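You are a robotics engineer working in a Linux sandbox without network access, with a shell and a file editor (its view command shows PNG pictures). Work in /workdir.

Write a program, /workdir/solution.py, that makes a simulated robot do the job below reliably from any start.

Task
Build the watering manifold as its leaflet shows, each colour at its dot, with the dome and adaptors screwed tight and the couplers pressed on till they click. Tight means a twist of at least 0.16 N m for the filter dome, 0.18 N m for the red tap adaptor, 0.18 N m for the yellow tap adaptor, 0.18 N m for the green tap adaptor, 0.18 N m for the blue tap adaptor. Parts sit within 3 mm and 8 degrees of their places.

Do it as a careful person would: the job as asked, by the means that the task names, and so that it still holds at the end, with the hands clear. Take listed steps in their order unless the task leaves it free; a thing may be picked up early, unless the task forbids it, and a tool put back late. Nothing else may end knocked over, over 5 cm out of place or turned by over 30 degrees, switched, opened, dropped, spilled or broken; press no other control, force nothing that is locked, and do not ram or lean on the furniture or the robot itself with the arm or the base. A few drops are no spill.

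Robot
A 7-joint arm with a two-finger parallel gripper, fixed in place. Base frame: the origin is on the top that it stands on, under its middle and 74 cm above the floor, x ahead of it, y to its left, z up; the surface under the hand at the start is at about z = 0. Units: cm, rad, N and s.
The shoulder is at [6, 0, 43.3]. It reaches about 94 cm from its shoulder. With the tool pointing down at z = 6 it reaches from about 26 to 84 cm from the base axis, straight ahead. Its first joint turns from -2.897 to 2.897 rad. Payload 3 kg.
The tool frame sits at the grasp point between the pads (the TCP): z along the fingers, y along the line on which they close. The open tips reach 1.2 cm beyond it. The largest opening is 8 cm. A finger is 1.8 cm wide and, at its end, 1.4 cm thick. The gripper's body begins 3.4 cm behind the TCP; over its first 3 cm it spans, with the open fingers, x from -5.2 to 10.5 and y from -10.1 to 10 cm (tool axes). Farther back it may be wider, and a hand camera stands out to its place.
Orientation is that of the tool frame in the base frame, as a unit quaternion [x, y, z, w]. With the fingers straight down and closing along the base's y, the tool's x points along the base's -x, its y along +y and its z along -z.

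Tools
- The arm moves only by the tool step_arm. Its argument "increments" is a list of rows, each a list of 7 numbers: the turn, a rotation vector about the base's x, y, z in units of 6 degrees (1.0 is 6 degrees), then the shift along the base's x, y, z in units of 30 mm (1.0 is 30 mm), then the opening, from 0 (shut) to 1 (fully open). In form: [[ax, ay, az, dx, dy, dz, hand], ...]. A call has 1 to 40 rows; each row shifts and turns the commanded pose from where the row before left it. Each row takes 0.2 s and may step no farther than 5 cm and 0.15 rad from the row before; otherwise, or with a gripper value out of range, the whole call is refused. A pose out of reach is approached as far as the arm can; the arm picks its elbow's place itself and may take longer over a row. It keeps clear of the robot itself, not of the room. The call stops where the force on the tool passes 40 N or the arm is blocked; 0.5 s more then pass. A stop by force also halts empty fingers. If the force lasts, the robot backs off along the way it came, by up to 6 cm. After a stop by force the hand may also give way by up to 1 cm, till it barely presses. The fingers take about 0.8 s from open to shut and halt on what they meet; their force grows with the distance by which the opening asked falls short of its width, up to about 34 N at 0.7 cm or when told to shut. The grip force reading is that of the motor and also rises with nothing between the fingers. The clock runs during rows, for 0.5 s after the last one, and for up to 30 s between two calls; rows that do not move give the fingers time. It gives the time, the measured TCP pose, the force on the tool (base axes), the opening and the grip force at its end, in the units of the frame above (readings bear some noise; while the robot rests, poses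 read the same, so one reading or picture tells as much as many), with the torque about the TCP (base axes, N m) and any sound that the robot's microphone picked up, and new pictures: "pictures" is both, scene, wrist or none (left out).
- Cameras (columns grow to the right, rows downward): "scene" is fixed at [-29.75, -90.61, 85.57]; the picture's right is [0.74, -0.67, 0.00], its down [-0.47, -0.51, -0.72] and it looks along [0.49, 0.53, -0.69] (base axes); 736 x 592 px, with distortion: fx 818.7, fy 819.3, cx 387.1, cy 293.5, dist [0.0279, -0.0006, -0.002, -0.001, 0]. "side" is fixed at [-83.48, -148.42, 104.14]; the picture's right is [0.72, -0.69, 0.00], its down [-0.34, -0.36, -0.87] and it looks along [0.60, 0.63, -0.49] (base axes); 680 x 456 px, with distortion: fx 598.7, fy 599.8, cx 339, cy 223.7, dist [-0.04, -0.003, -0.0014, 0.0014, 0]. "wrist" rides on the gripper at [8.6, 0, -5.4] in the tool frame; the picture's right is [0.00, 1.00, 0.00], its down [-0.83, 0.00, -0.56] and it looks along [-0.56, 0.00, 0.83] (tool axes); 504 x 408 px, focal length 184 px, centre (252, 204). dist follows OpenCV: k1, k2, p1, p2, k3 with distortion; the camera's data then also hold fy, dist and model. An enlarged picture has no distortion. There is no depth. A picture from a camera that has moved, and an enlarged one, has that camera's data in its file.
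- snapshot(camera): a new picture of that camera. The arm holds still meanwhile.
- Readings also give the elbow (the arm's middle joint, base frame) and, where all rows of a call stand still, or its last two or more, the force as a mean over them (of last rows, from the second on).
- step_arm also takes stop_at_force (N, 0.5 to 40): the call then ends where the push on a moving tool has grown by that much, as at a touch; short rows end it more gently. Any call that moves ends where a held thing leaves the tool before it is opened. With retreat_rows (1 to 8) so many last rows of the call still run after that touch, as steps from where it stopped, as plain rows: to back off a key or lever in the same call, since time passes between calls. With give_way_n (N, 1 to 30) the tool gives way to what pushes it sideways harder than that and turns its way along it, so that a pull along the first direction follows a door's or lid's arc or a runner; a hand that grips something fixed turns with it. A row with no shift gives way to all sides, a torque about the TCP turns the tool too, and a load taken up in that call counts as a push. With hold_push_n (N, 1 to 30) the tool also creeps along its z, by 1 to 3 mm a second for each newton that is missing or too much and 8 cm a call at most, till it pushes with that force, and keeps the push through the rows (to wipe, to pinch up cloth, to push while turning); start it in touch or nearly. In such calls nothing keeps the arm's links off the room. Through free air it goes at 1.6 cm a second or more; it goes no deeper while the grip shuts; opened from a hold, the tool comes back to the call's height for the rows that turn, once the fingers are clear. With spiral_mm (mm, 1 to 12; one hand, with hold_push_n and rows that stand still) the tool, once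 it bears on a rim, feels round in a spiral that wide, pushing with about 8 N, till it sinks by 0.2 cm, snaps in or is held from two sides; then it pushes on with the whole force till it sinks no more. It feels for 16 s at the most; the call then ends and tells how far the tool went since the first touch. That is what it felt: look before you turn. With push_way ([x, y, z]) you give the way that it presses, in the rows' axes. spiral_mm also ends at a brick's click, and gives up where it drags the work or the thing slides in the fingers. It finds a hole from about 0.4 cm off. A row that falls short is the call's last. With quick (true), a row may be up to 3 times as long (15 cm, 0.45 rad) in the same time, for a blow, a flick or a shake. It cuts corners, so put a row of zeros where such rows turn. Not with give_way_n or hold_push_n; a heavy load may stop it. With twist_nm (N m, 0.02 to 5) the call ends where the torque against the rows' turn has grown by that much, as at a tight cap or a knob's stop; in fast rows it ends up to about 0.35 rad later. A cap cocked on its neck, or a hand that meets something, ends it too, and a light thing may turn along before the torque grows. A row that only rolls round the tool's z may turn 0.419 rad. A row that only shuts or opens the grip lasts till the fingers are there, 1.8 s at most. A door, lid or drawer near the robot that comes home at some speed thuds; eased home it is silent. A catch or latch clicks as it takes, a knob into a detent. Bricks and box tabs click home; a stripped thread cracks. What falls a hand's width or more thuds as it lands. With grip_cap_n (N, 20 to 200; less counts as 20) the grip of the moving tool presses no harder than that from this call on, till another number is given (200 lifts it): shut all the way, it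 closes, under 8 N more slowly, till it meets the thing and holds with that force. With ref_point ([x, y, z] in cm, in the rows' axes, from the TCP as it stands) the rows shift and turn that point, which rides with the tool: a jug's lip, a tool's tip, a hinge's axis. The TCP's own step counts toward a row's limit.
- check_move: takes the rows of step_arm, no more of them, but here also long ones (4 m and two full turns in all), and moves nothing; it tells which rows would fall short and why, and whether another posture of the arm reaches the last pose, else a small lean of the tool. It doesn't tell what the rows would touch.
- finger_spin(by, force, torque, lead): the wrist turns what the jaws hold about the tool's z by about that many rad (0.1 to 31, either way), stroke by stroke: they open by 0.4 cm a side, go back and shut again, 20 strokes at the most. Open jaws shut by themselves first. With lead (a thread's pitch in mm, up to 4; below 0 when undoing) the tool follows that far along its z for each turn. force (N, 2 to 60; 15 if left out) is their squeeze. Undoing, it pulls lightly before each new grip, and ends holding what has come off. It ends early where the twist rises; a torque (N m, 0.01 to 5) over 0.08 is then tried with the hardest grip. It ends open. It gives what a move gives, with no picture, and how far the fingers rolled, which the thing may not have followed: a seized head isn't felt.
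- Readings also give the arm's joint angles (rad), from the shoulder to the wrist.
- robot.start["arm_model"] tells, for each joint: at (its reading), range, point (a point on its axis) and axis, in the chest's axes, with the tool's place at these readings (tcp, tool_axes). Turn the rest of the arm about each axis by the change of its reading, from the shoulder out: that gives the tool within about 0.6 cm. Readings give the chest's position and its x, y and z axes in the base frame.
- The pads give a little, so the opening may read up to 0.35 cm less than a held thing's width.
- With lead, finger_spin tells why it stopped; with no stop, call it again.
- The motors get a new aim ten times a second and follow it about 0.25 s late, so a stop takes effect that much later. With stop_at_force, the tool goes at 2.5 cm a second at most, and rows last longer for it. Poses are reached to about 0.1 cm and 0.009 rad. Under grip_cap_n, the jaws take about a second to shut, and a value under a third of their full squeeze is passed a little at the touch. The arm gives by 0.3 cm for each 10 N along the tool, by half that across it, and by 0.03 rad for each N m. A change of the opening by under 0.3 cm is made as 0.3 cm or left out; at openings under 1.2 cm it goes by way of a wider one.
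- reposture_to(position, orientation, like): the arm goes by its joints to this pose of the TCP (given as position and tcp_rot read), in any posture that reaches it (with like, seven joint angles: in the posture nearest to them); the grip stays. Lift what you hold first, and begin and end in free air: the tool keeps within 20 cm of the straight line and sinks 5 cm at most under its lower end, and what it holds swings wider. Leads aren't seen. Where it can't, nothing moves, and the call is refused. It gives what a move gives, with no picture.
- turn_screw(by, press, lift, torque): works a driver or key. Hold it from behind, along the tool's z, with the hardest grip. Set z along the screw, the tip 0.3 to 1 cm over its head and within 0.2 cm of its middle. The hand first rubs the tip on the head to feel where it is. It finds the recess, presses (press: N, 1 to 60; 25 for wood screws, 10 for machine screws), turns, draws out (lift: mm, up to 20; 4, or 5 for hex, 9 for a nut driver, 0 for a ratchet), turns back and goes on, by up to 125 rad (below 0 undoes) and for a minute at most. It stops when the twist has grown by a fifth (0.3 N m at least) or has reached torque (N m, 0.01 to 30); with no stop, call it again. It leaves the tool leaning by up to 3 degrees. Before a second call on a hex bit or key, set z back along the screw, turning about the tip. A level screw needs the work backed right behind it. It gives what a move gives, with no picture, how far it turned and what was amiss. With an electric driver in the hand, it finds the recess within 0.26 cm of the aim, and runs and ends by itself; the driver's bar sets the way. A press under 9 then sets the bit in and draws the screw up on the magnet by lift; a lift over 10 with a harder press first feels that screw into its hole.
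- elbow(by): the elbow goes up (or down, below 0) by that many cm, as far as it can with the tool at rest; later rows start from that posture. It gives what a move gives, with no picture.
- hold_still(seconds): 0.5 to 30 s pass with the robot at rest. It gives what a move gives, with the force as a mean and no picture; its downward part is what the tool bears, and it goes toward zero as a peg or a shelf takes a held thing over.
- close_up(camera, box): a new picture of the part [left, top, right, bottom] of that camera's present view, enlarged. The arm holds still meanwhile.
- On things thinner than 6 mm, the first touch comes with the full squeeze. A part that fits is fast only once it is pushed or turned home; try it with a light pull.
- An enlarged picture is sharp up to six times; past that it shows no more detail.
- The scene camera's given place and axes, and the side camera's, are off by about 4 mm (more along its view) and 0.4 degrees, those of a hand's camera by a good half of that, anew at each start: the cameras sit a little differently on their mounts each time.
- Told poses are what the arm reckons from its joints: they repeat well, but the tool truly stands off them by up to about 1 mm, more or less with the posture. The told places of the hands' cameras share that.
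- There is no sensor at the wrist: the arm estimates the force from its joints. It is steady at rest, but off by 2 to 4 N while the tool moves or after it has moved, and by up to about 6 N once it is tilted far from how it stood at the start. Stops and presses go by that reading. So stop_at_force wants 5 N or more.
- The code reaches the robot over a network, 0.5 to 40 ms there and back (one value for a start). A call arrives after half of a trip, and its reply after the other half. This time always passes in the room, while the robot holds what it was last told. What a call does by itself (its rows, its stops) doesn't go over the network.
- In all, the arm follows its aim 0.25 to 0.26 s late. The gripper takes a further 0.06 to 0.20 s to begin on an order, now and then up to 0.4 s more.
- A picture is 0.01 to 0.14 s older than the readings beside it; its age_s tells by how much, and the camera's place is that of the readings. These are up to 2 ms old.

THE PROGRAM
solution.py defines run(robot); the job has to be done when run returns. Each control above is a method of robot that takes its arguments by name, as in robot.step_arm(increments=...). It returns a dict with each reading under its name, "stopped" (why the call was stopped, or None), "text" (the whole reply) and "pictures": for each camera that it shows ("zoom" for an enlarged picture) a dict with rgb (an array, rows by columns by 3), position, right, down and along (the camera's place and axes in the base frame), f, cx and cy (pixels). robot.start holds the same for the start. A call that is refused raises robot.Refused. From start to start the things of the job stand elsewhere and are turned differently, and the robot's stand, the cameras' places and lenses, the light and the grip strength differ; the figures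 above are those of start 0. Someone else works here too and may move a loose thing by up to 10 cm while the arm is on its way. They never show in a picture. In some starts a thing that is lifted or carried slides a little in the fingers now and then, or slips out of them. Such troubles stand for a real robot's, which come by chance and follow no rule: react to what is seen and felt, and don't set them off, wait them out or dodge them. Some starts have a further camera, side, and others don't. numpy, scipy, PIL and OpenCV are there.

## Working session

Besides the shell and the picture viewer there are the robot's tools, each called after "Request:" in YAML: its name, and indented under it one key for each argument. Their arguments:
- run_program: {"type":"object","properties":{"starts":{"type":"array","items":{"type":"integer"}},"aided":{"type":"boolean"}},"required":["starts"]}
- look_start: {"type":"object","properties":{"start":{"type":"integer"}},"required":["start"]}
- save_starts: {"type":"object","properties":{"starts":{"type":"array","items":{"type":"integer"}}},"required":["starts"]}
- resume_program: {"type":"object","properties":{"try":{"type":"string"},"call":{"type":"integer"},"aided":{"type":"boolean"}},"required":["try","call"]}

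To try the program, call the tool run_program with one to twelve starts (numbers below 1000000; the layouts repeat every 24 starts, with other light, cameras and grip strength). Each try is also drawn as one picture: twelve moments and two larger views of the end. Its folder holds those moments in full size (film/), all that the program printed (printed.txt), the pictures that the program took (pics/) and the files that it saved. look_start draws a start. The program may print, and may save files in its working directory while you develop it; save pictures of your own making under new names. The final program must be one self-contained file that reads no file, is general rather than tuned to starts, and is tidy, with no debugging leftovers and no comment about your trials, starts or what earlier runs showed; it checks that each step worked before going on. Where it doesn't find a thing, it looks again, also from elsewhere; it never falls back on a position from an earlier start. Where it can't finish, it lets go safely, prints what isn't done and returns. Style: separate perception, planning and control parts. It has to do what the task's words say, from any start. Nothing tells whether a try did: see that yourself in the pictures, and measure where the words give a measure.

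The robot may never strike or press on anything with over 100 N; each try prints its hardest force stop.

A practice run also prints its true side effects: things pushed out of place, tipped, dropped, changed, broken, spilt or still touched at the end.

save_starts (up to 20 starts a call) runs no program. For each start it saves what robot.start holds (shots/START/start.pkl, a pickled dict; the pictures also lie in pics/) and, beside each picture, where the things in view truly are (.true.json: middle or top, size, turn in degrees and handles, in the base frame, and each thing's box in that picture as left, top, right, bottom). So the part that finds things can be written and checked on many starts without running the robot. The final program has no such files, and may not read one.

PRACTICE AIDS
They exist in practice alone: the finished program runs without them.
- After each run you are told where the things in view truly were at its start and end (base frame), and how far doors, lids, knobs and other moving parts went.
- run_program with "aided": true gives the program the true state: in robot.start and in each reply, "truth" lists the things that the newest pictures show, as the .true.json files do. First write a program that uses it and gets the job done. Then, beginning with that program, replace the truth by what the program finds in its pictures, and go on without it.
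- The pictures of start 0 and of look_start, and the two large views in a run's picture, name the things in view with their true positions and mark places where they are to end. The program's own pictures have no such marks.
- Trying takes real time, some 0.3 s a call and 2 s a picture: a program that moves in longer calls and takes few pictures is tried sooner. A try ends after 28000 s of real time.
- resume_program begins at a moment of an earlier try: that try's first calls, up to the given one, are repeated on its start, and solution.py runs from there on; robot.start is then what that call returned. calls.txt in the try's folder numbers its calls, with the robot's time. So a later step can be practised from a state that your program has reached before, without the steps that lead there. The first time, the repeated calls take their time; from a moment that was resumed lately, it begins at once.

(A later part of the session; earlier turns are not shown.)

```bash
cd /workdir/dev; cat src/20_view.py src/22_parts.py
```

```text
# ======================================================================================
# Perception: pictures and paints
# ======================================================================================

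HUES = {'red': 2, 'orange': 20, 'wood': 29, 'brass': 42, 'yellow': 47, 'green': 128, 'blue': -140}
OPPONENTS = np.array([[2 / 3, 0], [-1 / 3, 3 ** -0.5], [-1 / 3, -3 ** -0.5]], np.float32)


def ramp(value, start, end):
    return np.clip((value - start) / (end - start), 0, 1)


def lookup(image, pixels):
    """Bilinear samples of an image; nan outside it."""
    flat = np.nan_to_num(pixels.reshape(-1, 2) - 0.5, nan=-9).astype(np.float32)
    count, width = len(flat), 1024
    flat = np.vstack([flat, np.zeros((-count % width, 2), np.float32)]).reshape(-1, width, 2)
    values = cv2.remap(image, flat, None, cv2.INTER_LINEAR, borderMode=cv2.BORDER_CONSTANT, borderValue=(np.nan,) * 4)
    return values.reshape(-1, *image.shape[2:])[:count].reshape(pixels.shape[:-1] + image.shape[2:])


@dataclass
class View:
    """A picture with its camera, whose pose has x to the right, y down and z along the view."""
    rgb: np.ndarray
    camera: np.ndarray
    focal: np.ndarray
    centre: np.ndarray
    distortion: tuple = (0,) * 5
    clear_rows: float = np.inf      # farther down the hand itself is in the picture

    @classmethod
    def of(cls, picture):
        axes = Rotation.from_matrix(np.column_stack([picture[key] for key in ('right', 'down', 'along')]))
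        return cls(np.asarray(picture['rgb'], np.float32), pose(axes.as_matrix(), picture['position']),
                   np.array([picture['f'], picture.get('fy', picture['f'])], float),
                   np.array([picture['cx'], picture['cy']], float), tuple(picture.get('dist', (0,) * 5)))

    @property
    def eye(self):
        return self.camera[:3, 3]

    @property
    def size(self):
        return np.array(self.rgb.shape[1::-1])

    def project(self, points):
        local = (points - self.eye) @ self.camera[:3, :3]
        depth = np.where(local[..., 2] > 0.3 * np.linalg.norm(local, axis=-1), local[..., 2], np.nan)
        x, y = local[..., 0] / depth, local[..., 1] / depth
        if any(self.distortion):
            k1, k2, p1, p2, k3 = self.distortion
            r2 = np.minimum(x * x + y * y, 3.0)
            gain = 1 + r2 * (k1 + r2 * (k2 + r2 * k3))
            x, y = (x * gain + 2 * p1 * x * y + p2 * (r2 + 2 * x * x),
                    y * gain + 2 * p2 * x * y + p1 * (r2 + 2 * y * y))
        return np.stack([x, y], axis=-1) * self.focal + self.centre

    def rays(self, pixels):
        """Directions through pixels of a view without distortion."""
        slopes = (pixels - self.centre) / self.focal
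        return np.concatenate([slopes, np.ones_like(slopes[..., :1])], axis=-1) @ self.camera[:3, :3].T

    def on_level(self, pixels, level):
        rays = self.rays(pixels)
        return self.eye + rays * ((level - self.eye[2]) / np.minimum(rays[..., 2:], -1e-6))

    def shows(self, points, border=2):
        pixels = self.project(points)
        return ((pixels > border) & (pixels < np.minimum(self.size, (np.inf, self.clear_rows)) - border)).all(axis=-1)

    def colours(self, points):
        return np.where(self.shows(points, 1)[..., None], lookup(self.rgb, self.project(points)), np.nan)

    def patch(self, target, radius, scale):
        """The surroundings of a point, as a camera turned straight at it sees them at `scale` px a cm."""
        size = 2 * int(radius * scale)
        distance = np.linalg.norm(target - self.eye)
        patch = View(None, axis_pose(self.eye, target - self.eye), np.full(2, scale * distance), np.full(2, size / 2))
        pixels = np.stack(np.meshgrid(*[np.arange(size) + 0.5] * 2), axis=-1)
        coarser = self.focal[0] / ((target - self.eye) @ self.camera[:3, 2]) / scale
        rgb = cv2.GaussianBlur(self.rgb, (0, 0), 0.5 * coarser) if coarser > 1 else self.rgb
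        patch.rgb = lookup(rgb, self.project(self.eye + patch.rays(pixels)))
        return patch


class Tints:
    """Lightness, saturation and hue of colours, measured against the grey of the bench."""

    def __init__(self, rgb, grey):
        relative = np.nan_to_num(rgb / grey, nan=1.0)
        self.light = relative.mean(axis=-1)
        chroma = relative @ OPPONENTS / np.maximum(self.light, 0.2)[..., None]
        self.saturation = np.linalg.norm(chroma, axis=-1)
        self.hue = np.degrees(np.arctan2(chroma[..., 1], chroma[..., 0]))

    def near_hue(self, hue, tolerance):
        return ramp(np.abs((self.hue - hue + 180) % 360 - 180), 1.5 * tolerance, 0.75 * tolerance)

    def vivid(self, paint, tolerance=12):
        return ramp(self.saturation, 0.16, 0.32) * self.near_hue(HUES[paint], tolerance)


def usual_grey(rgb):
    """The median of the dull colours among these."""
    rgb = rgb.reshape(-1, 3)
    rgb = rgb[np.isfinite(rgb[:, 0])]
    dull = np.ptp(rgb, axis=1) < 0.4 * rgb.max(axis=1)
    return np.median(rgb[dull], axis=0) + 1 if dull.sum() > 20 else np.full(3, 128.0)


def level_grid(frame, low, high, step, level):
    xs, ys = (np.arange(a, b, step) for a, b in zip(low, high))
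    return carry(frame, np.stack([*np.meshgrid(xs, ys), np.full((len(ys), len(xs)), level)], axis=-1))


def blobs(mask, least):
    """The connected pieces of a mask that have at least so many pixels, as masks."""
    count, labels, stats, _ = cv2.connectedComponentsWithStats(mask.astype(np.uint8))
    return [labels == label for label in range(1, count) if stats[label, cv2.CC_STAT_AREA] >= least]


def hidden(eye, points, solids):
    """Which points lie behind or inside one of the solids, seen from the eye."""
    result = np.zeros(np.broadcast_shapes(np.shape(eye), points.shape)[:-1], bool)
    for solid in solids:
        result |= solid.cuts(eye, points)
    return result


# ======================================================================================
# Perception: manifold, leaflet and block
# ======================================================================================

def manifold_match(view, grey, frames):
    """How much a view looks like the manifold at each of these frames, from 0 to 1."""
    def tints(points):
        return Tints(view.colours(carry(frames, points)), grey)

    dots = tints(DOTS)
    spots = np.max([dots.vivid(colour, 18) for colour in COLOURS], axis=0).mean(axis=-1)
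    pipe = tints([(x, 0, 4.5) for x in np.arange(-10.0, 16.0)]).vivid('brass', 16).mean(axis=-1)
    plate = tints([(x, y, PLATE_TOP) for x in np.linspace(-16.5, 16.5, 16) for y in (-4.2, 4.2)])
    around = tints([(x, y, 0) for x in np.linspace(-20, 20, 7) for y in (-8, 8)]).light
    dark = ramp(plate.light / np.median(around, axis=-1, keepdims=True), 0.85, 0.7) * (plate.saturation < 0.3)
    return spots ** 2 * pipe * dark.mean(axis=-1)


def find_manifold(views):
    """The manifold's rough frame, from a row of dots in any of the views, or None."""
    step, spacing = 0.25, OUTLET_X[1] - OUTLET_X[0]
    grid = level_grid(pose(), (-70, -95), (95, 95), step, PLATE_TOP)
    best, best_match = None, 0.12
    for view in views:
        rgb = view.colours(grid)
        grey = usual_grey(rgb)
        tints = Tints(rgb, grey)
        spots = [grid[blob].mean(axis=0) for colour in COLOURS
                 for blob in blobs(tints.vivid(colour, 18) > 0.5, 1.0 / step ** 2) if blob.sum() < 9 / step ** 2]
        frames = []
        for a, b in product(spots, spots):
            gaps = np.linalg.norm(b - a) / spacing
            if 1 <= round(gaps) <= 3 and abs(gaps / round(gaps) - 1) < 0.1:
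                row = flat_pose(*(a + b)[:2] / 2, np.arctan2(b[1] - a[1], b[0] - a[0]))
                frames += [row @ flat_pose(-x - round(gaps) * spacing / 2, -DOTS[0, 1], 0)
                           for x in OUTLET_X[:-round(gaps)]]
        if frames:
            matches = manifold_match(view, grey, np.array(frames))
            if matches.max() > best_match:
                best, best_match = frames[matches.argmax()], matches.max()
    return best


def find_dots(view, manifold, reach):
    """The dots that a view shows whole, each within reach of its place: (number, colour, pixel)."""
    step, found = 0.04, []
    for number, dot in enumerate(DOTS):
        span = DOT_RADIUS + reach + 0.3
        grid = level_grid(manifold, dot[:2] - span, dot[:2] + span, step, PLATE_TOP)
        rgb = view.colours(grid)
        tints = Tints(rgb, usual_grey(rgb) * 2)
        for colour in COLOURS:
            for blob in blobs(tints.vivid(colour, 18) > 0.5, 2.5 / step ** 2):
                disc = dot_disc(np.nan_to_num(rgb), grid, grid[blob].mean(axis=0), step)
                if disc is not None and view.shows(disc + ring(DOT_RADIUS + 0.2, 0, 8)).all():
                    found.append((number, colour, view.project(disc)))
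    return found


def dot_disc(rgb, grid, guess, step):
    """The middle of the disc about a guess, cut out halfway between its colour and the plate's."""
    distance = np.linalg.norm(grid - guess, axis=-1)
    inner = np.median(rgb[distance < 0.6 * DOT_RADIUS], axis=0)
    outer = np.median(rgb[np.abs(distance - DOT_RADIUS - 0.3) < 0.08], axis=0)
    share = (rgb - outer) @ (inner - outer) / max(np.sum((inner - outer) ** 2), 1.0)
    points = grid[(share > 0.5) & (distance < DOT_RADIUS + 0.3)]
    if abs(np.sqrt(len(points) / np.pi) * step - DOT_RADIUS) > 0.13:
        return None
    spread = np.sqrt(np.linalg.eigvalsh(np.cov(points[:, :2].T)))
    return points.mean(axis=0) if spread[1] < 1.1 * spread[0] and spread[1] < 0.58 * DOT_RADIUS else None


def fit_manifold(manifold, sightings, with_mount=False):
    """The manifold's frame that explains sightings of dots, given as (view, dot's number, pixel).

    With `with_mount` the error in the hand camera's told pose is found too. Returns the frame, that
    error and the largest misfit in cm."""
    def unpack(x):
        mount = pose(Rotation.from_rotvec(x[7:]).as_matrix(), x[4:7]) if with_mount else pose()
        return manifold @ pose(spin(Z, x[3]), x[:3]), mount

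    def misfits(x):
        frame, mount = unpack(x)
        return np.array([(replace(view, camera=view.camera @ mount).project(carry(frame, DOTS[number])) - pixel)
                         * np.linalg.norm(carry(frame, DOTS[number]) - view.eye) / view.focal
                         for view, number, pixel in sightings])

    leeway = np.array([5, 5, 0.002, 0.2] + [0.3] * 3 + [0.006] * 3) if with_mount else np.array([5, 5, 0.1, 0.1])
    x = least_squares(lambda x: np.r_[misfits(x).ravel() / 0.015, x / leeway], 0 * leeway, x_scale=leeway).x
    return *unpack(x), np.abs(misfits(x)).max()


def find_bench(views, manifold):
    """The bench's frame, from the leaflet's outline on the far side of the manifold."""
    if manifold[:3, 1] @ manifold[:3, 3] < 0:
        manifold = manifold @ flat_pose(0, 0, np.pi)
    half, along = LEAFLET_WIDTH / 2, np.linspace(0.06, 0.94, 9)
    outline = np.array([((2 * t - 1) * half, y, 0) for y in (0, LEAFLET_HEIGHT) for t in along]
                       + [(x, t * LEAFLET_HEIGHT, 0) for x in (-half, half) for t in along])
    inward = np.repeat([Y, -Y, X, -X], len(along), axis=0)
    bench = manifold @ flat_pose(0, 9, 0)
    for spans, steps, gap in (((12, 6, 0.2), (1, 0.75, 0.025), 0.8), ((1.2, 1.2, 0.03), (0.3, 0.3, 0.01), 0.5)):
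        frames = np.array([bench @ flat_pose(*offset)
                           for offset in product(*(np.arange(-s, s + 1e-6, d) for s, d in zip(spans, steps)))])
        total = np.zeros(len(frames))
        for view in views:
            inside, outside = (view.colours(carry(leaflet_face(frames), outline + side * gap * inward))[..., 1]
                               for side in (0.8, -1.2))
            total += np.nansum(np.clip((inside - outside) / (inside + outside + 1), -0.15, 0.15), axis=1)
        bench = frames[total.argmax()]
    return bench


# ======================================================================================
# Perception: the parts
# ======================================================================================

@cache
def material(shape):
    """A raster over (height, radius), 50 cells a cm, of what lies well inside a shape."""
    mirrored = np.vstack([shape.profile, shape.profile[::-1] * (-1, 1)])
    raster = np.zeros((int(shape.length * 50) + 51, 400), np.uint8)
    cv2.fillPoly(raster, [np.round(mirrored * 50 + (200, 25)).astype(np.int32)], 1)
    return cv2.erode(raster, np.ones((5, 5), np.uint8))[:, 200:] > 0


class Sketch:
    """What an eye sees of a shape at a pose: points along its edges and spread over its faces."""

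    AROUND = 36

    def __init__(self, shape, frame, eye, occluders=()):
        self.shape, self.frame, self.occluders = shape, frame, occluders
        self.eye = carry(inverse(frame), eye)
        self.bearing = np.arctan2(self.eye[1], self.eye[0])
        self.runs = np.diff(shape.profile, axis=0)
        self.normals = unit(self.runs[:, ::-1] * (1, -1))
        self.angles = self.bearing + (np.arange(self.AROUND) + 0.5) * 2 * np.pi / self.AROUND

    @staticmethod
    def turned(spots, angles):
        return np.stack(np.broadcast_arrays(spots[..., 0] * np.cos(angles), spots[..., 0] * np.sin(angles),
                                            spots[..., 1]), axis=-1)

    def facing(self, points, faces):
        return np.sum(self.turned(self.normals[faces, None], self.angles) * unit(self.eye - points), axis=-1)

    def in_sight(self, points):
        raster = material(self.shape)
        steps = np.linspace(0.04, 1, 26)[:, None] * np.hypot(self.shape.length, 2 * self.shape.radius)
        along = points[:, None] + steps * unit(self.eye - points)[:, None]
        rows = np.clip(along[..., 2] * 50 + 25.5, 0, len(raster) - 1).astype(int)
        columns = np.minimum(np.hypot(along[..., 0], along[..., 1]) * 50 + 0.5, raster.shape[1] - 1).astype(int)
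        return ~raster[rows, columns].any(axis=1) & ~hidden(carry(self.frame, self.eye), carry(self.frame, points),
                                                            self.occluders)

    def edges(self):
        """Points, directions and weighted lengths of the visible edges, in the part's frame."""
        corners = np.arange(1, len(self.runs))
        points = self.turned(self.shape.profile[corners, None], self.angles)
        below, above = self.facing(points, corners - 1) > 0, self.facing(points, corners) > 0
        paints = np.array([corner[2] for corner in self.shape.outline])
        bend = 1 - np.sum(self.normals[corners - 1] * self.normals[corners], axis=1)
        plain = np.where(paints[corners - 1] != paints[corners], 1.0, 0.45 * np.minimum(bend, 1))
        weights = np.where(below ^ above, 1.0, (below & above) * plain[:, None])
        weights = weights * self.shape.profile[corners, :1] * 2 * np.pi / self.AROUND
        directions = np.broadcast_to(self.turned(X[:2], self.angles + np.pi / 2), points.shape)
        pieces = [(points[weights > 0], directions[weights > 0], weights[weights > 0]), *self.flanks()]
        points, directions, weights = map(np.concatenate, zip(*pieces))
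        seen = self.in_sight(points)
        slant = np.linalg.norm(np.cross(directions, unit(self.eye - points)), axis=-1)
        return points[seen], directions[seen], (weights * slant)[seen]

    def flanks(self):
        """The lines along which the round faces turn away from the eye."""
        for start, run, normal in zip(self.shape.profile, self.runs, self.normals):
            grazing = (start @ normal - normal[1] * self.eye[2]) / (normal[0] * np.hypot(*self.eye[:2]) + 1e-9)
            if normal[0] > 0.1 and abs(grazing) < 1:
                spots, share = self.along_face(start, run, 0.25)
                for angle in self.bearing + np.arccos(grazing) * np.array([-1, 1]):
                    yield (self.turned(spots, angle), np.tile(unit(self.turned(run, angle)), (len(spots), 1)),
                           np.full(len(spots), share))

    @staticmethod
    def along_face(start, run, spacing):
        count = int(np.linalg.norm(run) / spacing) + 1
        return start + (np.arange(count)[:, None] + 0.5) / count * run, np.linalg.norm(run) / count

    def faces(self):
        """Points, paints and apparent areas on the visible faces, in the part's frame."""
        bands = [(face, spot, share) for face in range(len(self.runs))
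                 for spots, share in [self.along_face(self.shape.profile[face], self.runs[face], 0.6)] for spot in spots]
        faces, spots, shares = map(np.array, zip(*bands))
        points = self.turned(spots[:, None], self.angles)
        areas = self.facing(points, faces) * (spots[:, 0] * shares)[:, None] * 2 * np.pi / self.AROUND
        paints = np.repeat([PAINTS.index(self.shape.outline[face][2]) for face in faces], self.AROUND)
        points, areas = points.reshape(-1, 3), areas.ravel()
        seen = np.flatnonzero(areas > 0)
        seen = seen[self.in_sight(points[seen])]
        return points[seen], paints[seen], areas[seen]


PAINTS = ('own', 'orange', 'black', 'white', 'light', 'pale', 'grey', 'dim')


def paint_evidence(tints, colour):
    """For each paint, how much each pixel speaks for it rather than for the bench: -1 to 1."""
    vivid = ramp(tints.saturation, 0.2, 0.35)
    bright = ramp(tints.light, 1.0, 1.3) * (1 - vivid)
    pale = bright * ramp(tints.saturation, 0.015, 0.04) * tints.near_hue(-150, 40)
    own = tints.vivid(colour) if colour else 0 * vivid
    return np.array([2 * own - 1,
                     1.5 * tints.vivid('orange', 9) - 0.5,
                     1.5 * ramp(tints.light, 0.7, 0.45) * (1 - vivid) - 0.5,
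                     1.3 * bright - 0.3 - 0.7 * vivid,
                     0.5 * bright - vivid,
                     pale + 0.5 * bright - 0.5,
                     -vivid,
                     0 * vivid], np.float32)


class Fitter:
    """Finds the pose of a part in a small piece of a view."""

    BINS = 8
    EDGE_WORTH = 0.6

    def __init__(self, view, target, radius, scale, grey=None, occluders=()):
        self.patch = view.patch(target, radius, scale)
        self.scale, self.occluders = scale, list(occluders)
        self.grey = self.bench_grey() if grey is None else grey
        self.tints = Tints(self.patch.rgb, self.grey)
        smooth = cv2.GaussianBlur(np.log(self.patch.rgb / self.grey + 0.25), (0, 0), 1.0)
        self.slopes = [np.nan_to_num(cv2.Sobel(smooth, -1, dx, 1 - dx, scale=1 / 8)) for dx in (1, 0)]

    def bench_grey(self):
        size = self.patch.size[0]
        pixels = np.stack(np.meshgrid(*[np.arange(0.5, size, 4)] * 2), axis=-1)
        bare = ~hidden(self.patch.eye, self.patch.on_level(pixels, 0.05), self.occluders)
        return usual_grey(self.patch.rgb[::4, ::4][bare] if bare.mean() > 0.15 else self.patch.rgb)

    def contrast(self, slopes, normals):
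        """How plain an edge with these normals is, from 0 to 1."""
        across = np.linalg.norm(slopes[0] * normals[..., :1] + slopes[1] * normals[..., 1:], axis=-1)
        along = np.linalg.norm(slopes[1] * normals[..., :1] - slopes[0] * normals[..., 1:], axis=-1)
        return np.maximum(across - 0.7 * along, 0)

    @cached_property
    def edge_evidence(self):
        angles = np.arange(self.BINS) * np.pi / self.BINS
        contrast = np.array([self.contrast(self.slopes, np.array([np.cos(a), np.sin(a)], np.float32)) for a in angles])
        return np.array([cv2.dilate(layer / (layer + 0.04), np.ones((2, 2))) for layer in contrast]) - 0.3

    def edge_pixels(self, sketch):
        points, directions, weights = sketch.edges()
        pixels = self.patch.project(carry(sketch.frame, points))
        ahead = unit(self.patch.project(carry(sketch.frame, points + 0.01 * directions)) - pixels)
        return points, pixels, ahead[:, ::-1] * (1, -1), weights

    def agreement(self, shape, frame, evidence, shifts=np.zeros((1, 2), int)):
        """The evidence for a pose under each shift in pixels, and the most that there could be."""
        def gather(layers, which, pixels, weights):
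            places = np.clip(np.nan_to_num(pixels).astype(int) + shifts[:, None], 0, self.patch.size[0] - 1)
            return layers[which, places[..., 1], places[..., 0]] @ weights

        sketch = Sketch(shape, frame, self.patch.eye, self.occluders)
        points, paints, areas = sketch.faces()
        _, pixels, normals, weights = self.edge_pixels(sketch)
        bins = np.round(np.arctan2(normals[:, 1], normals[:, 0]) * self.BINS / np.pi).astype(int) % self.BINS
        total = (gather(evidence, paints, self.patch.project(carry(frame, points)), areas)
                 + self.EDGE_WORTH * gather(self.edge_evidence, bins, pixels, weights))
        most = areas @ np.array([1, 1, 1, 1, 0.5, 1, 0, 0])[paints] + self.EDGE_WORTH * 0.6 * weights.sum()
        return total, most + 0.5

    def refine(self, shape, frame, freedoms, reaches=(0.3, 0.2, 0.12, 0.08)):
        """Draw a pose onto the picture's edges. A freedom is a shift and a turn about the part's middle."""
        freedoms = np.array(freedoms, float)
        for reach in reaches:
            points, pixels, normals, weights = self.edge_pixels(Sketch(shape, frame, self.patch.eye, self.occluders))
            if len(points) < 12:
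                break
            gaps, plainness = self.nearest_edges(pixels, normals, reach)
            middle, points = carry(frame, shape.middle), carry(frame, points)
            moved = points + 0.01 * (freedoms[:, None, :3] + np.cross(freedoms[:, None, 3:], points - middle))
            rates = np.sum((self.patch.project(moved) - pixels) * normals, axis=-1).T / (0.01 * self.scale)
            change = np.zeros(len(freedoms))
            for spread in (reach, reach / 2, reach / 3):
                trust = weights * plainness / (1 + ((gaps - rates @ change) / spread) ** 2) ** 2
                change = np.linalg.solve(rates.T * trust @ rates + 0.004 * np.eye(len(change)), rates.T * trust @ gaps)
            shift, turn = np.split(change @ freedoms, 2)
            frame = pose(Rotation.from_rotvec(turn).as_matrix(), middle + shift) @ shifted(frame, -middle)
        return frame

    def nearest_edges(self, pixels, normals, reach):
        """How far along each normal the likeliest edge lies, in cm, and how plain it is."""
        offsets = np.linspace(-reach, reach, 2 * int(reach * self.scale) + 5)
        places = pixels[:, None] + offsets[:, None] * self.scale * normals[:, None]
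        contrast = np.nan_to_num(self.contrast([lookup(slope, places) for slope in self.slopes], normals[:, None]))
        before, middle, after = contrast[:, :-2], contrast[:, 1:-1], contrast[:, 2:]
        worth = (middle >= np.maximum(before, after)) * middle / (middle + 0.04) * np.exp(-(offsets[1:-1] / reach) ** 2)
        best = np.arange(len(pixels)), worth.argmax(axis=1)
        between = (after[best] - before[best]) / (2 * (2 * middle[best] - before[best] - after[best]) + 1e-9)
        return offsets[1:-1][best[1]] + np.clip(between, -0.5, 0.5) * (offsets[1] - offsets[0]), worth[best]

    def candidates(self, shape, colour, frames, reach, keep):
        """The best of these poses, each with the best shift across the view: (evidence, pose, shift in px)."""
        steps = np.arange(-int(reach * self.scale), int(reach * self.scale) + 1, max(int(0.14 * self.scale), 1))
        shifts = np.array(list(product(steps, steps)))
        evidence, found = paint_evidence(self.tints, colour), []
        for frame in frames:
            total, _ = self.agreement(shape, frame, evidence, shifts)
            found.append((total.max(), frame, shifts[total.argmax()]))
        return sorted(found, key=lambda candidate: -candidate[0])[:keep]

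    def judge(self, shape, colour, frame):
        total, most = self.agreement(shape, frame, paint_evidence(self.tints, colour))
        return total[0], Part(shape, colour, frame, total[0] / most)


def identify(view, target, shapes, colour, occluders, reach=2.0):
    """The part of one of these shapes that best explains what rests on the bench near a target."""
    rough = Fitter(view, target, reach + 4.2, 14, occluders=occluders)
    found = []
    for shape in shapes:
        frames = [shape.resting(target, np.radians(tilt), heading) for tilt in shape.rests
                  for heading in (np.arange(0, 2 * np.pi, np.pi / 12) if tilt % 180 else [0])]
        for _, frame, shift in rough.candidates(shape, colour, frames, reach, 5):
            middle = carry(frame, shape.middle)
            frame = shifted(frame, rough.patch.on_level(rough.patch.project(middle) + shift, middle[2]) - middle)
            found.append(rough.judge(shape, colour, rough.refine(shape, frame, ON_BENCH, (0.35, 0.2))))
    found.sort(key=lambda candidate: -candidate[0])
    fine = Fitter(view, target, reach + 4.2, 28, rough.grey, occluders)
    return max((fine.judge(part.shape, colour, fine.refine(part.shape, part.pose, ON_BENCH, (0.2, 0.12, 0.08)))
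                for _, part in found[:4]), key=lambda candidate: candidate[0])[1]


ON_BENCH = ((1, 0, 0, 0, 0, 0), (0, 1, 0, 0, 0, 0), (0, 0, 0, 0, 0, 0.5))
```

```bash
cd /workdir/dev; cat src/23_stock.py src/24_eyes.py src/30_arm.py src/31_paths.py src/50_driver.py
```

```text
@dataclass
class Spot:
    """Something seen on the bench, with the shapes and the colour that it may have."""
    place: np.ndarray
    shapes: tuple
    colour: str = None


class Overview:
    """A wide view of the hand camera, laid flat on the bench."""

    STEP = 0.2
    LEVEL = 1.6

    def __init__(self, view, world):
        self.view, self.world = view, world
        middle = carry(inverse(world.bench), view.eye)[:2]
        span = min(1.5 * view.eye[2], 50)
        self.grid = level_grid(world.bench, np.maximum(middle - span, (-BENCH_HALF_WIDTH, BENCH_FRONT)),
                               np.minimum(middle + span, (BENCH_HALF_WIDTH, BENCH_BACK)), self.STEP, self.LEVEL)
        self.clear = self.sees(self.grid)
        rgb = np.where(self.clear[..., None], view.colours(self.grid), np.nan)
        self.tints = Tints(rgb, self.background(rgb))

    def sees(self, points):
        """Whether points are in the picture, sharp enough, and not behind anything that is known to be there."""
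        world, offset = self.world, points - self.view.eye
        distance = np.linalg.norm(offset, axis=-1)
        seen = self.view.shows(points) & (distance < 58) & (-offset[..., 2] > 0.55 * distance)
        print_on_plate = [post(world.manifold, DOT_RADIUS, 0, self.LEVEL, *dot[:2]) for dot in DOTS]
        print_on_plate.append(box(world.manifold, (-16.7, -4.7, 0), (-10.3, -3.3, self.LEVEL)))
        masks = [replace(solid, margin=solid.margin + 0.4)
                 for solid in world.pipework() + print_on_plate + [world.leaflet()] + STAND + TRUNK]
        masks.append(box(world.bench, (-LEAFLET_WIDTH / 2 - 1, 0, 0), (LEAFLET_WIDTH / 2 + 1, BENCH_BACK, 2)))
        seen[seen] = ~hidden(self.view.eye, points[seen], masks)
        return seen

    def background(self, rgb):
        """The bench's own grey at each place, which changes slowly with the light."""
        coarse = rgb[::4, ::4].copy()
        coarse[self.world.plate().distance(self.grid[::4, ::4]) < 1.5] = np.nan
        coarse = np.where(np.isnan(coarse), usual_grey(coarse), coarse)
        smooth = cv2.blur(cv2.medianBlur(coarse.astype(np.uint8), 25).astype(np.float32), (7, 7))
        return cv2.resize(smooth, rgb.shape[1::-1]) + 1

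    @cached_property
    def wood(self):
        tints = self.tints
        mask = (tints.near_hue(HUES['wood'], 9) > 0.5) & (tints.saturation > 0.12) & (tints.saturation < 0.55)
        return max(blobs(mask, 20 / self.STEP ** 2), key=np.sum, default=None)

    def block(self):
        """A box round the wooden block and whether all of it is in view, or None."""
        if self.wood is None:
            return None
        middle, size, degrees = cv2.minAreaRect(self.grid[self.wood][:, :2].astype(np.float32))
        half = np.array(size) / 2
        whole = self.clear[cv2.dilate(self.wood.astype(np.uint8), np.ones((5, 5))) > 0].all()
        return box(flat_pose(*middle, np.radians(degrees)), (*-half, 0), (*half, BLOCK_HEIGHT)), whole

    def spots(self):
        """The places where something stands out from the bench, the surest kinds first."""
        tints = self.tints
        off_wood = True if self.wood is None else cv2.dilate(self.wood.astype(np.uint8), np.ones((7, 7))) == 0
        kinds = [(tints.vivid(colour) > 0.6, 1.5, (ADAPTOR, COUPLER), colour) for colour in COLOURS]
        kinds += [((tints.light > 1.2) & (tints.saturation < 0.17), 0.8, (INSERT, SCREEN, DOME), None),
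                  ((tints.near_hue(HUES['orange'], 9) > 0.5) & (tints.saturation > 0.17) & off_wood, 0.4, (SCREEN,), None)]
        return [Spot(self.grid[blob].mean(axis=0), shapes, colour) for mask, least, shapes, colour in kinds
                for blob in blobs(mask & self.clear, least / self.STEP ** 2) if blob.sum() < 70 / self.STEP ** 2]

    def explains(self, part, spot):
        beyond = spot.place + 2 * unit(spot.place - self.view.eye)
        return spot.colour in (None, part.colour) and hidden(self.view.eye, beyond, part.solids(0.5))

    def misses(self, part, spots):
        """Whether a part's place is in plain view and it is not there."""
        others = [solid for other in self.world.loose if other is not part for solid in other.solids()]
        points = part.middle + (carry(part.pose, part.shape.hull) - part.middle) * 1.2
        return (self.sees(points).all() and not hidden(self.view.eye, points, others).any()
                and not any(self.explains(part, spot) and spot.colour == part.colour for spot in spots))


class Eyes:
    """Takes the pictures, and makes up for the error in the hand camera's told pose."""

    FINGER_ROW = 0.61

    def __init__(self, robot, tool):
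        self.robot = robot
        self.lens = View.of(robot.start['pictures']['wrist'])
        self.lens.clear_rows = self.FINGER_ROW * self.lens.size[1]
        self.mount = inverse(tool) @ self.lens.camera
        self.error = pose()

    def expected(self, tool):
        """The hand camera's view from a pose of the tool, without a fresh picture."""
        return replace(self.lens, camera=tool @ self.mount @ self.error)

    def fixed(self):
        return [View.of(self.robot.snapshot(camera=name)['pictures'][name])
                for name in self.robot.start['pictures'] if name != 'wrist']

    def wide(self):
        view = View.of(self.robot.snapshot(camera='wrist')['pictures']['wrist'])
        return replace(view, camera=view.camera @ self.error, clear_rows=self.lens.clear_rows)

    def close(self, tool, target, radius):
        """An enlarged picture of what lies within a radius of the target."""
        lens = self.expected(tool)
        pixels = lens.project(carry(axis_pose(target, target - lens.eye), ring(radius, 0, 12)))
        low, high = np.nanmin(pixels, axis=0), np.nanmax(pixels, axis=0)
        half = np.clip(np.max((high - low) / lens.size), 1 / 6, 1) * lens.size / 2
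        middle = np.clip((low + high) / 2, half, lens.size - half)
        reply = self.robot.close_up(camera='wrist', box=np.r_[middle - half, middle + half].tolist())
        view = View.of(reply['pictures']['zoom'])
        return replace(view, camera=view.camera @ self.error)


# ======================================================================================
# Planning: the arm's kinematics and what it may touch
# ======================================================================================

SHOULDER = np.array([6.0, 0.0, 43.3])
UPPER_ARM = np.array([8.25, 0.0, 31.6])
FOREARM = np.array([-8.25, 0.0, 38.4])
WRIST_TO_TCP = np.array([-8.8, 0.0, 20.7])
JOINT_AXES = (Z, Y, Z, Y, Z, Y, Z)
FULL_OPENING = 8.0

# Spheres that cover the links: (link, joint they are measured from, offset, radius).
LINK_SPHERES = (
    [(2, 0, (0, 0, z), 6.5) for z in (12, 19, 26)]
    + [(2, 1, (0, y, 0), 6.5) for y in (-5, 5)]
    + [(4, 2, (0, 0, z), 6.2) for z in (-31, -25, -19)]
    + [(4, 2, (0, y, z), 4.2) for y in (-6, 6) for z in (-14, -8)]
    + [(5, 2, (0, y, 0), 5.2) for y in (-6, 0, 6)]
    + [(5, 2, (-8.8, 0, z), 4.8) for z in (-4, 0, 4, 7.5)]
    + [(5, 2, (-4.4, y, 0), 4.5) for y in (-2, 2)])
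LINK_RADII = np.array([sphere[3] for sphere in LINK_SPHERES])
OUTER_LINKS = np.array([sphere[1] == 2 and sphere[2][2] > -15 for sphere in LINK_SPHERES])

STAND = [box(pose(), (-19.8, -13.3, 6.8), (14.5, 22.2, 10.0)),
         post(pose(), 12.5, 0.0, 7.0),
         post(pose(), 4.0, 10.0, 150.0, x=-16.0, y=18.0)]
TRUNK = [box(pose(), (-10.0, -9.5, 10.0), (8.0, 9.5, 22.0)),
         post(pose(), 7.3, 10.0, 32.0, x=SHOULDER[0]),
         post(pose(), 11.5, 33.0, 50.0, x=SHOULDER[0])]


def forward(joints):
    """The links' rotations, the places of shoulder, elbow and wrist, and the tool's pose."""
    joints = np.asarray(joints, float)
    rotations = [spin(Z, joints[..., 0])]
    for i in range(1, 7):
        rotations.append(rotations[-1] @ spin(JOINT_AXES[i], joints[..., i]))
    elbow = SHOULDER + rotations[2] @ UPPER_ARM
    wrist = elbow + rotations[3] @ FOREARM
    return rotations, (SHOULDER, elbow, wrist), pose(rotations[6], wrist + rotations[5] @ WRIST_TO_TCP)


def tool_pose(joints):
    return forward(joints)[2]


def postures(tools, rolls):
    """Joint angles for n tool poses and m angles of the last joint: (n, 4 m, 7), nan where none."""
    last = np.broadcast_to(rolls, (len(tools), np.shape(rolls)[-1]))
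    link6 = tools[:, None, :3, :3] @ spin(Z, -last)
    reach = tools[:, None, :3, 3] - link6 @ WRIST_TO_TCP - SHOULDER
    upper, fore = np.linalg.norm(UPPER_ARM), np.linalg.norm(FOREARM)
    kink = np.arctan2(UPPER_ARM[0], UPPER_ARM[2]) - np.arctan2(FOREARM[0], FOREARM[2])
    in6 = np.einsum('nmij,nmi->nmj', link6, reach)
    found = []
    with np.errstate(invalid='ignore'):
        q4 = kink + np.arccos((np.sum(reach ** 2, axis=-1) - upper ** 2 - fore ** 2) / (2 * upper * fore))
        in4 = spin(Y, -q4) @ UPPER_ARM + FOREARM
        swing = np.arccos(in4[..., 2] / np.hypot(in6[..., 0], in6[..., 2]))
    for side in (1, -1):
        q6 = wrapped(side * swing - np.arctan2(in6[..., 0], in6[..., 2]))
        in5 = (spin(Y, q6) @ in6[..., None])[..., 0]
        q5 = wrapped(np.arctan2(0, in4[..., 0]) - np.arctan2(in5[..., 1], in5[..., 0]))
        link3 = link6 @ spin(Y, -q6) @ spin(Z, -q5) @ spin(Y, -q4)
        for lean in (1, -1):
            q1 = np.arctan2(lean * link3[..., 1, 2], lean * link3[..., 0, 2])
            q2 = lean * np.arccos(np.clip(link3[..., 2, 2], -1, 1))
            q3 = np.arctan2(lean * link3[..., 2, 1], -lean * link3[..., 2, 0])
            found.append(np.stack([q1, q2, q3, q4, q5, q6, last], axis=-1))
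    return np.concatenate(found, axis=1)


def lattice(low, high, step):
    """Points on the faces of a box."""
    axes = [np.linspace(a, b, max(2, int(np.ceil((b - a) / step)) + 1)) for a, b in zip(low, high)]
    points = np.array(list(product(*axes)))
    return points[(np.isclose(points, low) | np.isclose(points, high)).any(axis=1)]


def hand_pieces(opening):
    """The two fingers, the palm, and the fittings and camera beside it, as point sets in the tool frame."""
    tip = lattice((-0.95, 0, -0.55), (0.95, 1.45, 1.2), 0.9)
    shank = np.vstack([lattice((-1.0, y, z), (1.0, y + 0.8, z), 1.0) for y, z in ((1.2, -1.4), (1.8, -2.3), (1.8, -3.2))])
    finger = np.vstack([tip, shank]) + (0, opening / 2, 0)
    palm = np.vstack([lattice((-1.9, -10.1, -3.4), (1.9, 10.1, -3.4), 1.05)]
                     + [lattice((-x, -10.2, z), (x, 10.2, z), 1.9) for x, z in ((2.25, -5.5), (2.55, -8), (2.85, -11))])
    camera = carry(pose(spin(Y, -0.6), (9.3, 0, -6.65)), lattice((-1.3,) * 3, (1.3,) * 3, 1.3))
    return [finger, finger * (1, -1, 1), palm, camera,
            lattice((-5.2, -2.0, -8.3), (-2.9, 2.0, -4.5), 1.35),
            np.linspace((3.0, 0, -9.0), (8.0, 0, -6.8), 5),
            lattice((-3.5, -9.0, -15.0), (3.5, 10.4, -11.5), 3.3)]


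def clearance(points, solids, radii=0.0):
    """The least distance from each of n point clouds (n, m, 3) to the solids."""
    least = np.full(len(points), np.inf)
    middle = points.mean(axis=1)
    spread = np.max(np.linalg.norm(points - middle[:, None], axis=-1) + radii, axis=1)
    for solid in solids:
        near = solid.distance(middle) - spread < np.minimum(least, 6.0)
        if near.any():
            least[near] = np.minimum(least[near], (solid.distance(points[near]) - radii).min(axis=1))
    return np.minimum(least, 6.0)


def hand_clearance(tools, opening, solids):
    return clearance(carry(tools, np.vstack(hand_pieces(opening))), solids + STAND + TRUNK)


def link_centres(joints):
    rotations, anchors, _ = forward(joints)
    return np.stack([anchors[joint] + rotations[link] @ np.array(offset, float)
                     for link, joint, offset, _ in LINK_SPHERES], axis=-2)


def arm_clearance(joints, solids):
    centres = link_centres(joints)
    return np.minimum(clearance(centres, solids + STAND, LINK_RADII),
                      clearance(centres[:, OUTER_LINKS], TRUNK, LINK_RADII[OUTER_LINKS]))


class Kinematics:
    """Chooses postures for tool poses and finds free ways between postures."""

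    LIMIT_MARGIN = 0.07
    ARM_MARGIN = 1.0

    def __init__(self, arm_model):
        self.low, self.high = np.array(arm_model['range'], float).T

    def strain(self, joints):
        """How awkward a posture is; infinite beyond the joints' ends."""
        room = np.minimum(joints - self.low, self.high - joints) - self.LIMIT_MARGIN
        cost = (np.sum(np.square(np.maximum(0.35 - room, 0) / 0.28), axis=-1)
                + 0.25 * joints[..., 2] ** 2 + 0.3 * joints[..., 4] ** 2
                + 6 * np.maximum(-0.45 - joints[..., 1], 0) + 2 * np.maximum(0.9 - joints[..., 3], 0))
        with np.errstate(invalid='ignore'):
            return np.where((room > 0).all(axis=-1) & (joints[..., 3] > 0.62), cost, np.inf)

    def solve(self, strokes, solids, near=None, pull=0.15):
        """The best posture along each stroke of tool poses (n, k, 4, 4), and its cost."""
        count, length = strokes.shape[:2]
        rolls = np.arange(self.low[6], self.high[6], 0.06)
        joints = postures(strokes.reshape(-1, 4, 4), rolls).reshape(count, length, -1, 7).swapaxes(1, 2)
        cost = self.strain(joints).max(axis=2)
        if length > 1:
            cost = cost + 3 * np.maximum(np.abs(np.diff(joints, axis=2)).max(axis=(2, 3)) - 0.35, 0)
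        if near is not None:
            cost = cost + pull * np.linalg.norm(joints[:, :, 0] - near, axis=-1)
        cost = np.nan_to_num(cost, nan=np.inf, posinf=np.inf)
        best, best_cost = np.zeros((count, length, 7)), np.full(count, np.inf)
        for choice in np.argsort(cost, axis=1).T[:24:2]:
            unsolved = np.flatnonzero(np.isinf(best_cost) & np.isfinite(cost[np.arange(count), choice]))
            if not len(unsolved):
                break
            tried = joints[unsolved, choice[unsolved]]
            free = arm_clearance(tried.reshape(-1, 7), solids).reshape(-1, length).min(axis=1) > self.ARM_MARGIN
            best[unsolved[free]] = tried[free]
            best_cost[unsolved[free]] = cost[unsolved[free], choice[unsolved[free]]]
        return best, best_cost

    def leg_is_free(self, start, goal, solids, opening, load):
        """Whether the straight way between two postures keeps clear, easing off near its ends."""
        count = int(np.abs(goal - start).max() / 0.03) + 3
        joints = np.linspace(start, goal, count)
        tools = tool_pose(joints)
        gaps = [(hand_clearance(tools, opening, solids), 2.0), (arm_clearance(joints, solids), 1.5)]
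        if load is not None:
            gaps.append((clearance(carry(tools, load), solids + STAND + TRUNK), 2.0))
        places = tools[:, :3, 3]
        from_start, to_goal = (np.linalg.norm(places - end, axis=1) for end in places[[0, -1]])
        for gap, wanted in gaps:
            eased = np.minimum(gap[0] - 0.25 + 0.15 * from_start, gap[-1] - 0.25 + 0.15 * to_goal)
            if (gap < np.minimum(wanted, eased)).any():
                return False
        return True

    def raised(self, joints, height, solids, inward=0.0):
        """A posture near the given one with the tool at a height, and drawn in towards the shoulder."""
        tool = tool_pose(joints)
        outward = (tool[:3, 3] - SHOULDER) * (1, 1, 0)
        radius = np.linalg.norm(outward)
        goal = shifted(tool, max(height - tool[2, 3], 0) * Z + inward * (38 - radius) * unit(outward))
        found, cost = self.solve(goal[None, None], solids, near=joints, pull=3.0)
        return found[0, 0] if np.isfinite(cost[0]) else None

    def way(self, start, goal, solids, opening, load=None):
        """Postures that lead from start to goal, as low as the things on the bench allow."""
        def free(a, b):
            return self.leg_is_free(a, b, solids, opening, load)

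        if free(start, goal):
            return [goal]
        for inward, height in product((0.0, 0.5, 1.0), (12, 16, 21, 27, 34, 42)):
            ends = [self.raised(end, height, solids, inward) for end in (start, goal)]
            if any(end is None or hand_clearance(tool_pose(end)[None], opening, solids)[0] < 1.0 for end in ends):
                continue
            if not (free(start, ends[0]) and free(ends[1], goal)):
                continue
            if free(ends[0], goal):
                return [ends[0], goal]
            if free(start, ends[1]):
                return [ends[1], goal]
            if free(*ends):
                return ends + [goal]
            middle = self.raised((ends[0] + ends[1]) / 2, height, solids, inward)
            if middle is not None and free(ends[0], middle) and free(middle, ends[1]):
                return [ends[0], middle, ends[1], goal]
        return None


# ======================================================================================
# Control
# ======================================================================================

ROW_TIME = 0.2
ROW_SHIFT = 3.0
ROW_TURN = np.radians(6)


class Driver:
    """Moves the arm and the fingers, and keeps the newest readings."""

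    def __init__(self, robot):
        self.robot = robot
        self.note(robot.start)
        self.opening = self.width

    def note(self, reply, aim=None):
        """Take in a reply; `aim` is the commanded pose, from which the next rows count."""
        self.reply = reply
        self.tool = pose(Rotation.from_quat(reply['tcp_rot']).as_matrix(), reply['position'])
        self.joints = np.array(reply['joint angles'], float)
        self.force = np.array(reply.get('mean force', reply['force']), float)
        self.width = float(reply['width'])
        self.aim = aim if aim is not None and not reply['stopped'] else self.tool
        return reply

    def is_at(self, goal, tolerance):
        return (np.linalg.norm(goal[:3, 3] - self.tool[:3, 3]) < tolerance
                and np.linalg.norm(turn_between(self.tool, goal)) < tolerance / 12)

    def step(self, rows, aim=None, **options):
        hand = float(np.clip(self.opening / FULL_OPENING, 0, 1))
        increments = [[*map(float, row), hand] for row in rows]
        return self.note(self.robot.step_arm(increments=increments, **options), aim)

    def rest(self, rows=1, **options):
        return self.step([np.zeros(6)] * rows, self.aim, **options)

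    def move(self, goal, speed=10.0, **options):
        """Move the tool straight to a pose; returns why the move was stopped, or None."""
        shift, turn = goal[:3, 3] - self.aim[:3, 3], turn_between(self.aim, goal)
        count = int(np.ceil(max(np.linalg.norm(shift) / (speed * ROW_TIME), np.linalg.norm(turn) / 0.1, 1)))
        count = min(count, 40)
        return self.step([np.r_[turn / ROW_TURN, shift / ROW_SHIFT] / count] * count, goal, **options)['stopped']

    def set_opening(self, opening, **options):
        self.opening = opening
        self.rest(**options)

    def follow(self, way, longest_leg=1.6):
        """Go through postures, in legs short enough to stay close to the checked way."""
        for goal in way:
            legs = int(np.abs(goal - self.joints).max() / longest_leg) + 1
            for joints in np.linspace(self.joints, goal, legs + 1)[1:]:
                self.go_by_joints(joints)

    def go_by_joints(self, joints):
        tool = tool_pose(joints)
        try:
            self.note(self.robot.reposture_to(
                position=tool[:3, 3].tolist(), like=joints.tolist(),
                orientation=Rotation.from_matrix(tool[:3, :3]).as_quat().tolist()), tool)
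        except self.robot.Refused:
            leg = np.abs(joints - self.joints).max()
            if leg > 0.2:
                return self.follow([joints], 0.6 * leg)
            self.move(tool)
        if self.reply['stopped']:
            raise Trouble(f"the arm was stopped on its way: {self.reply['stopped']}")
```

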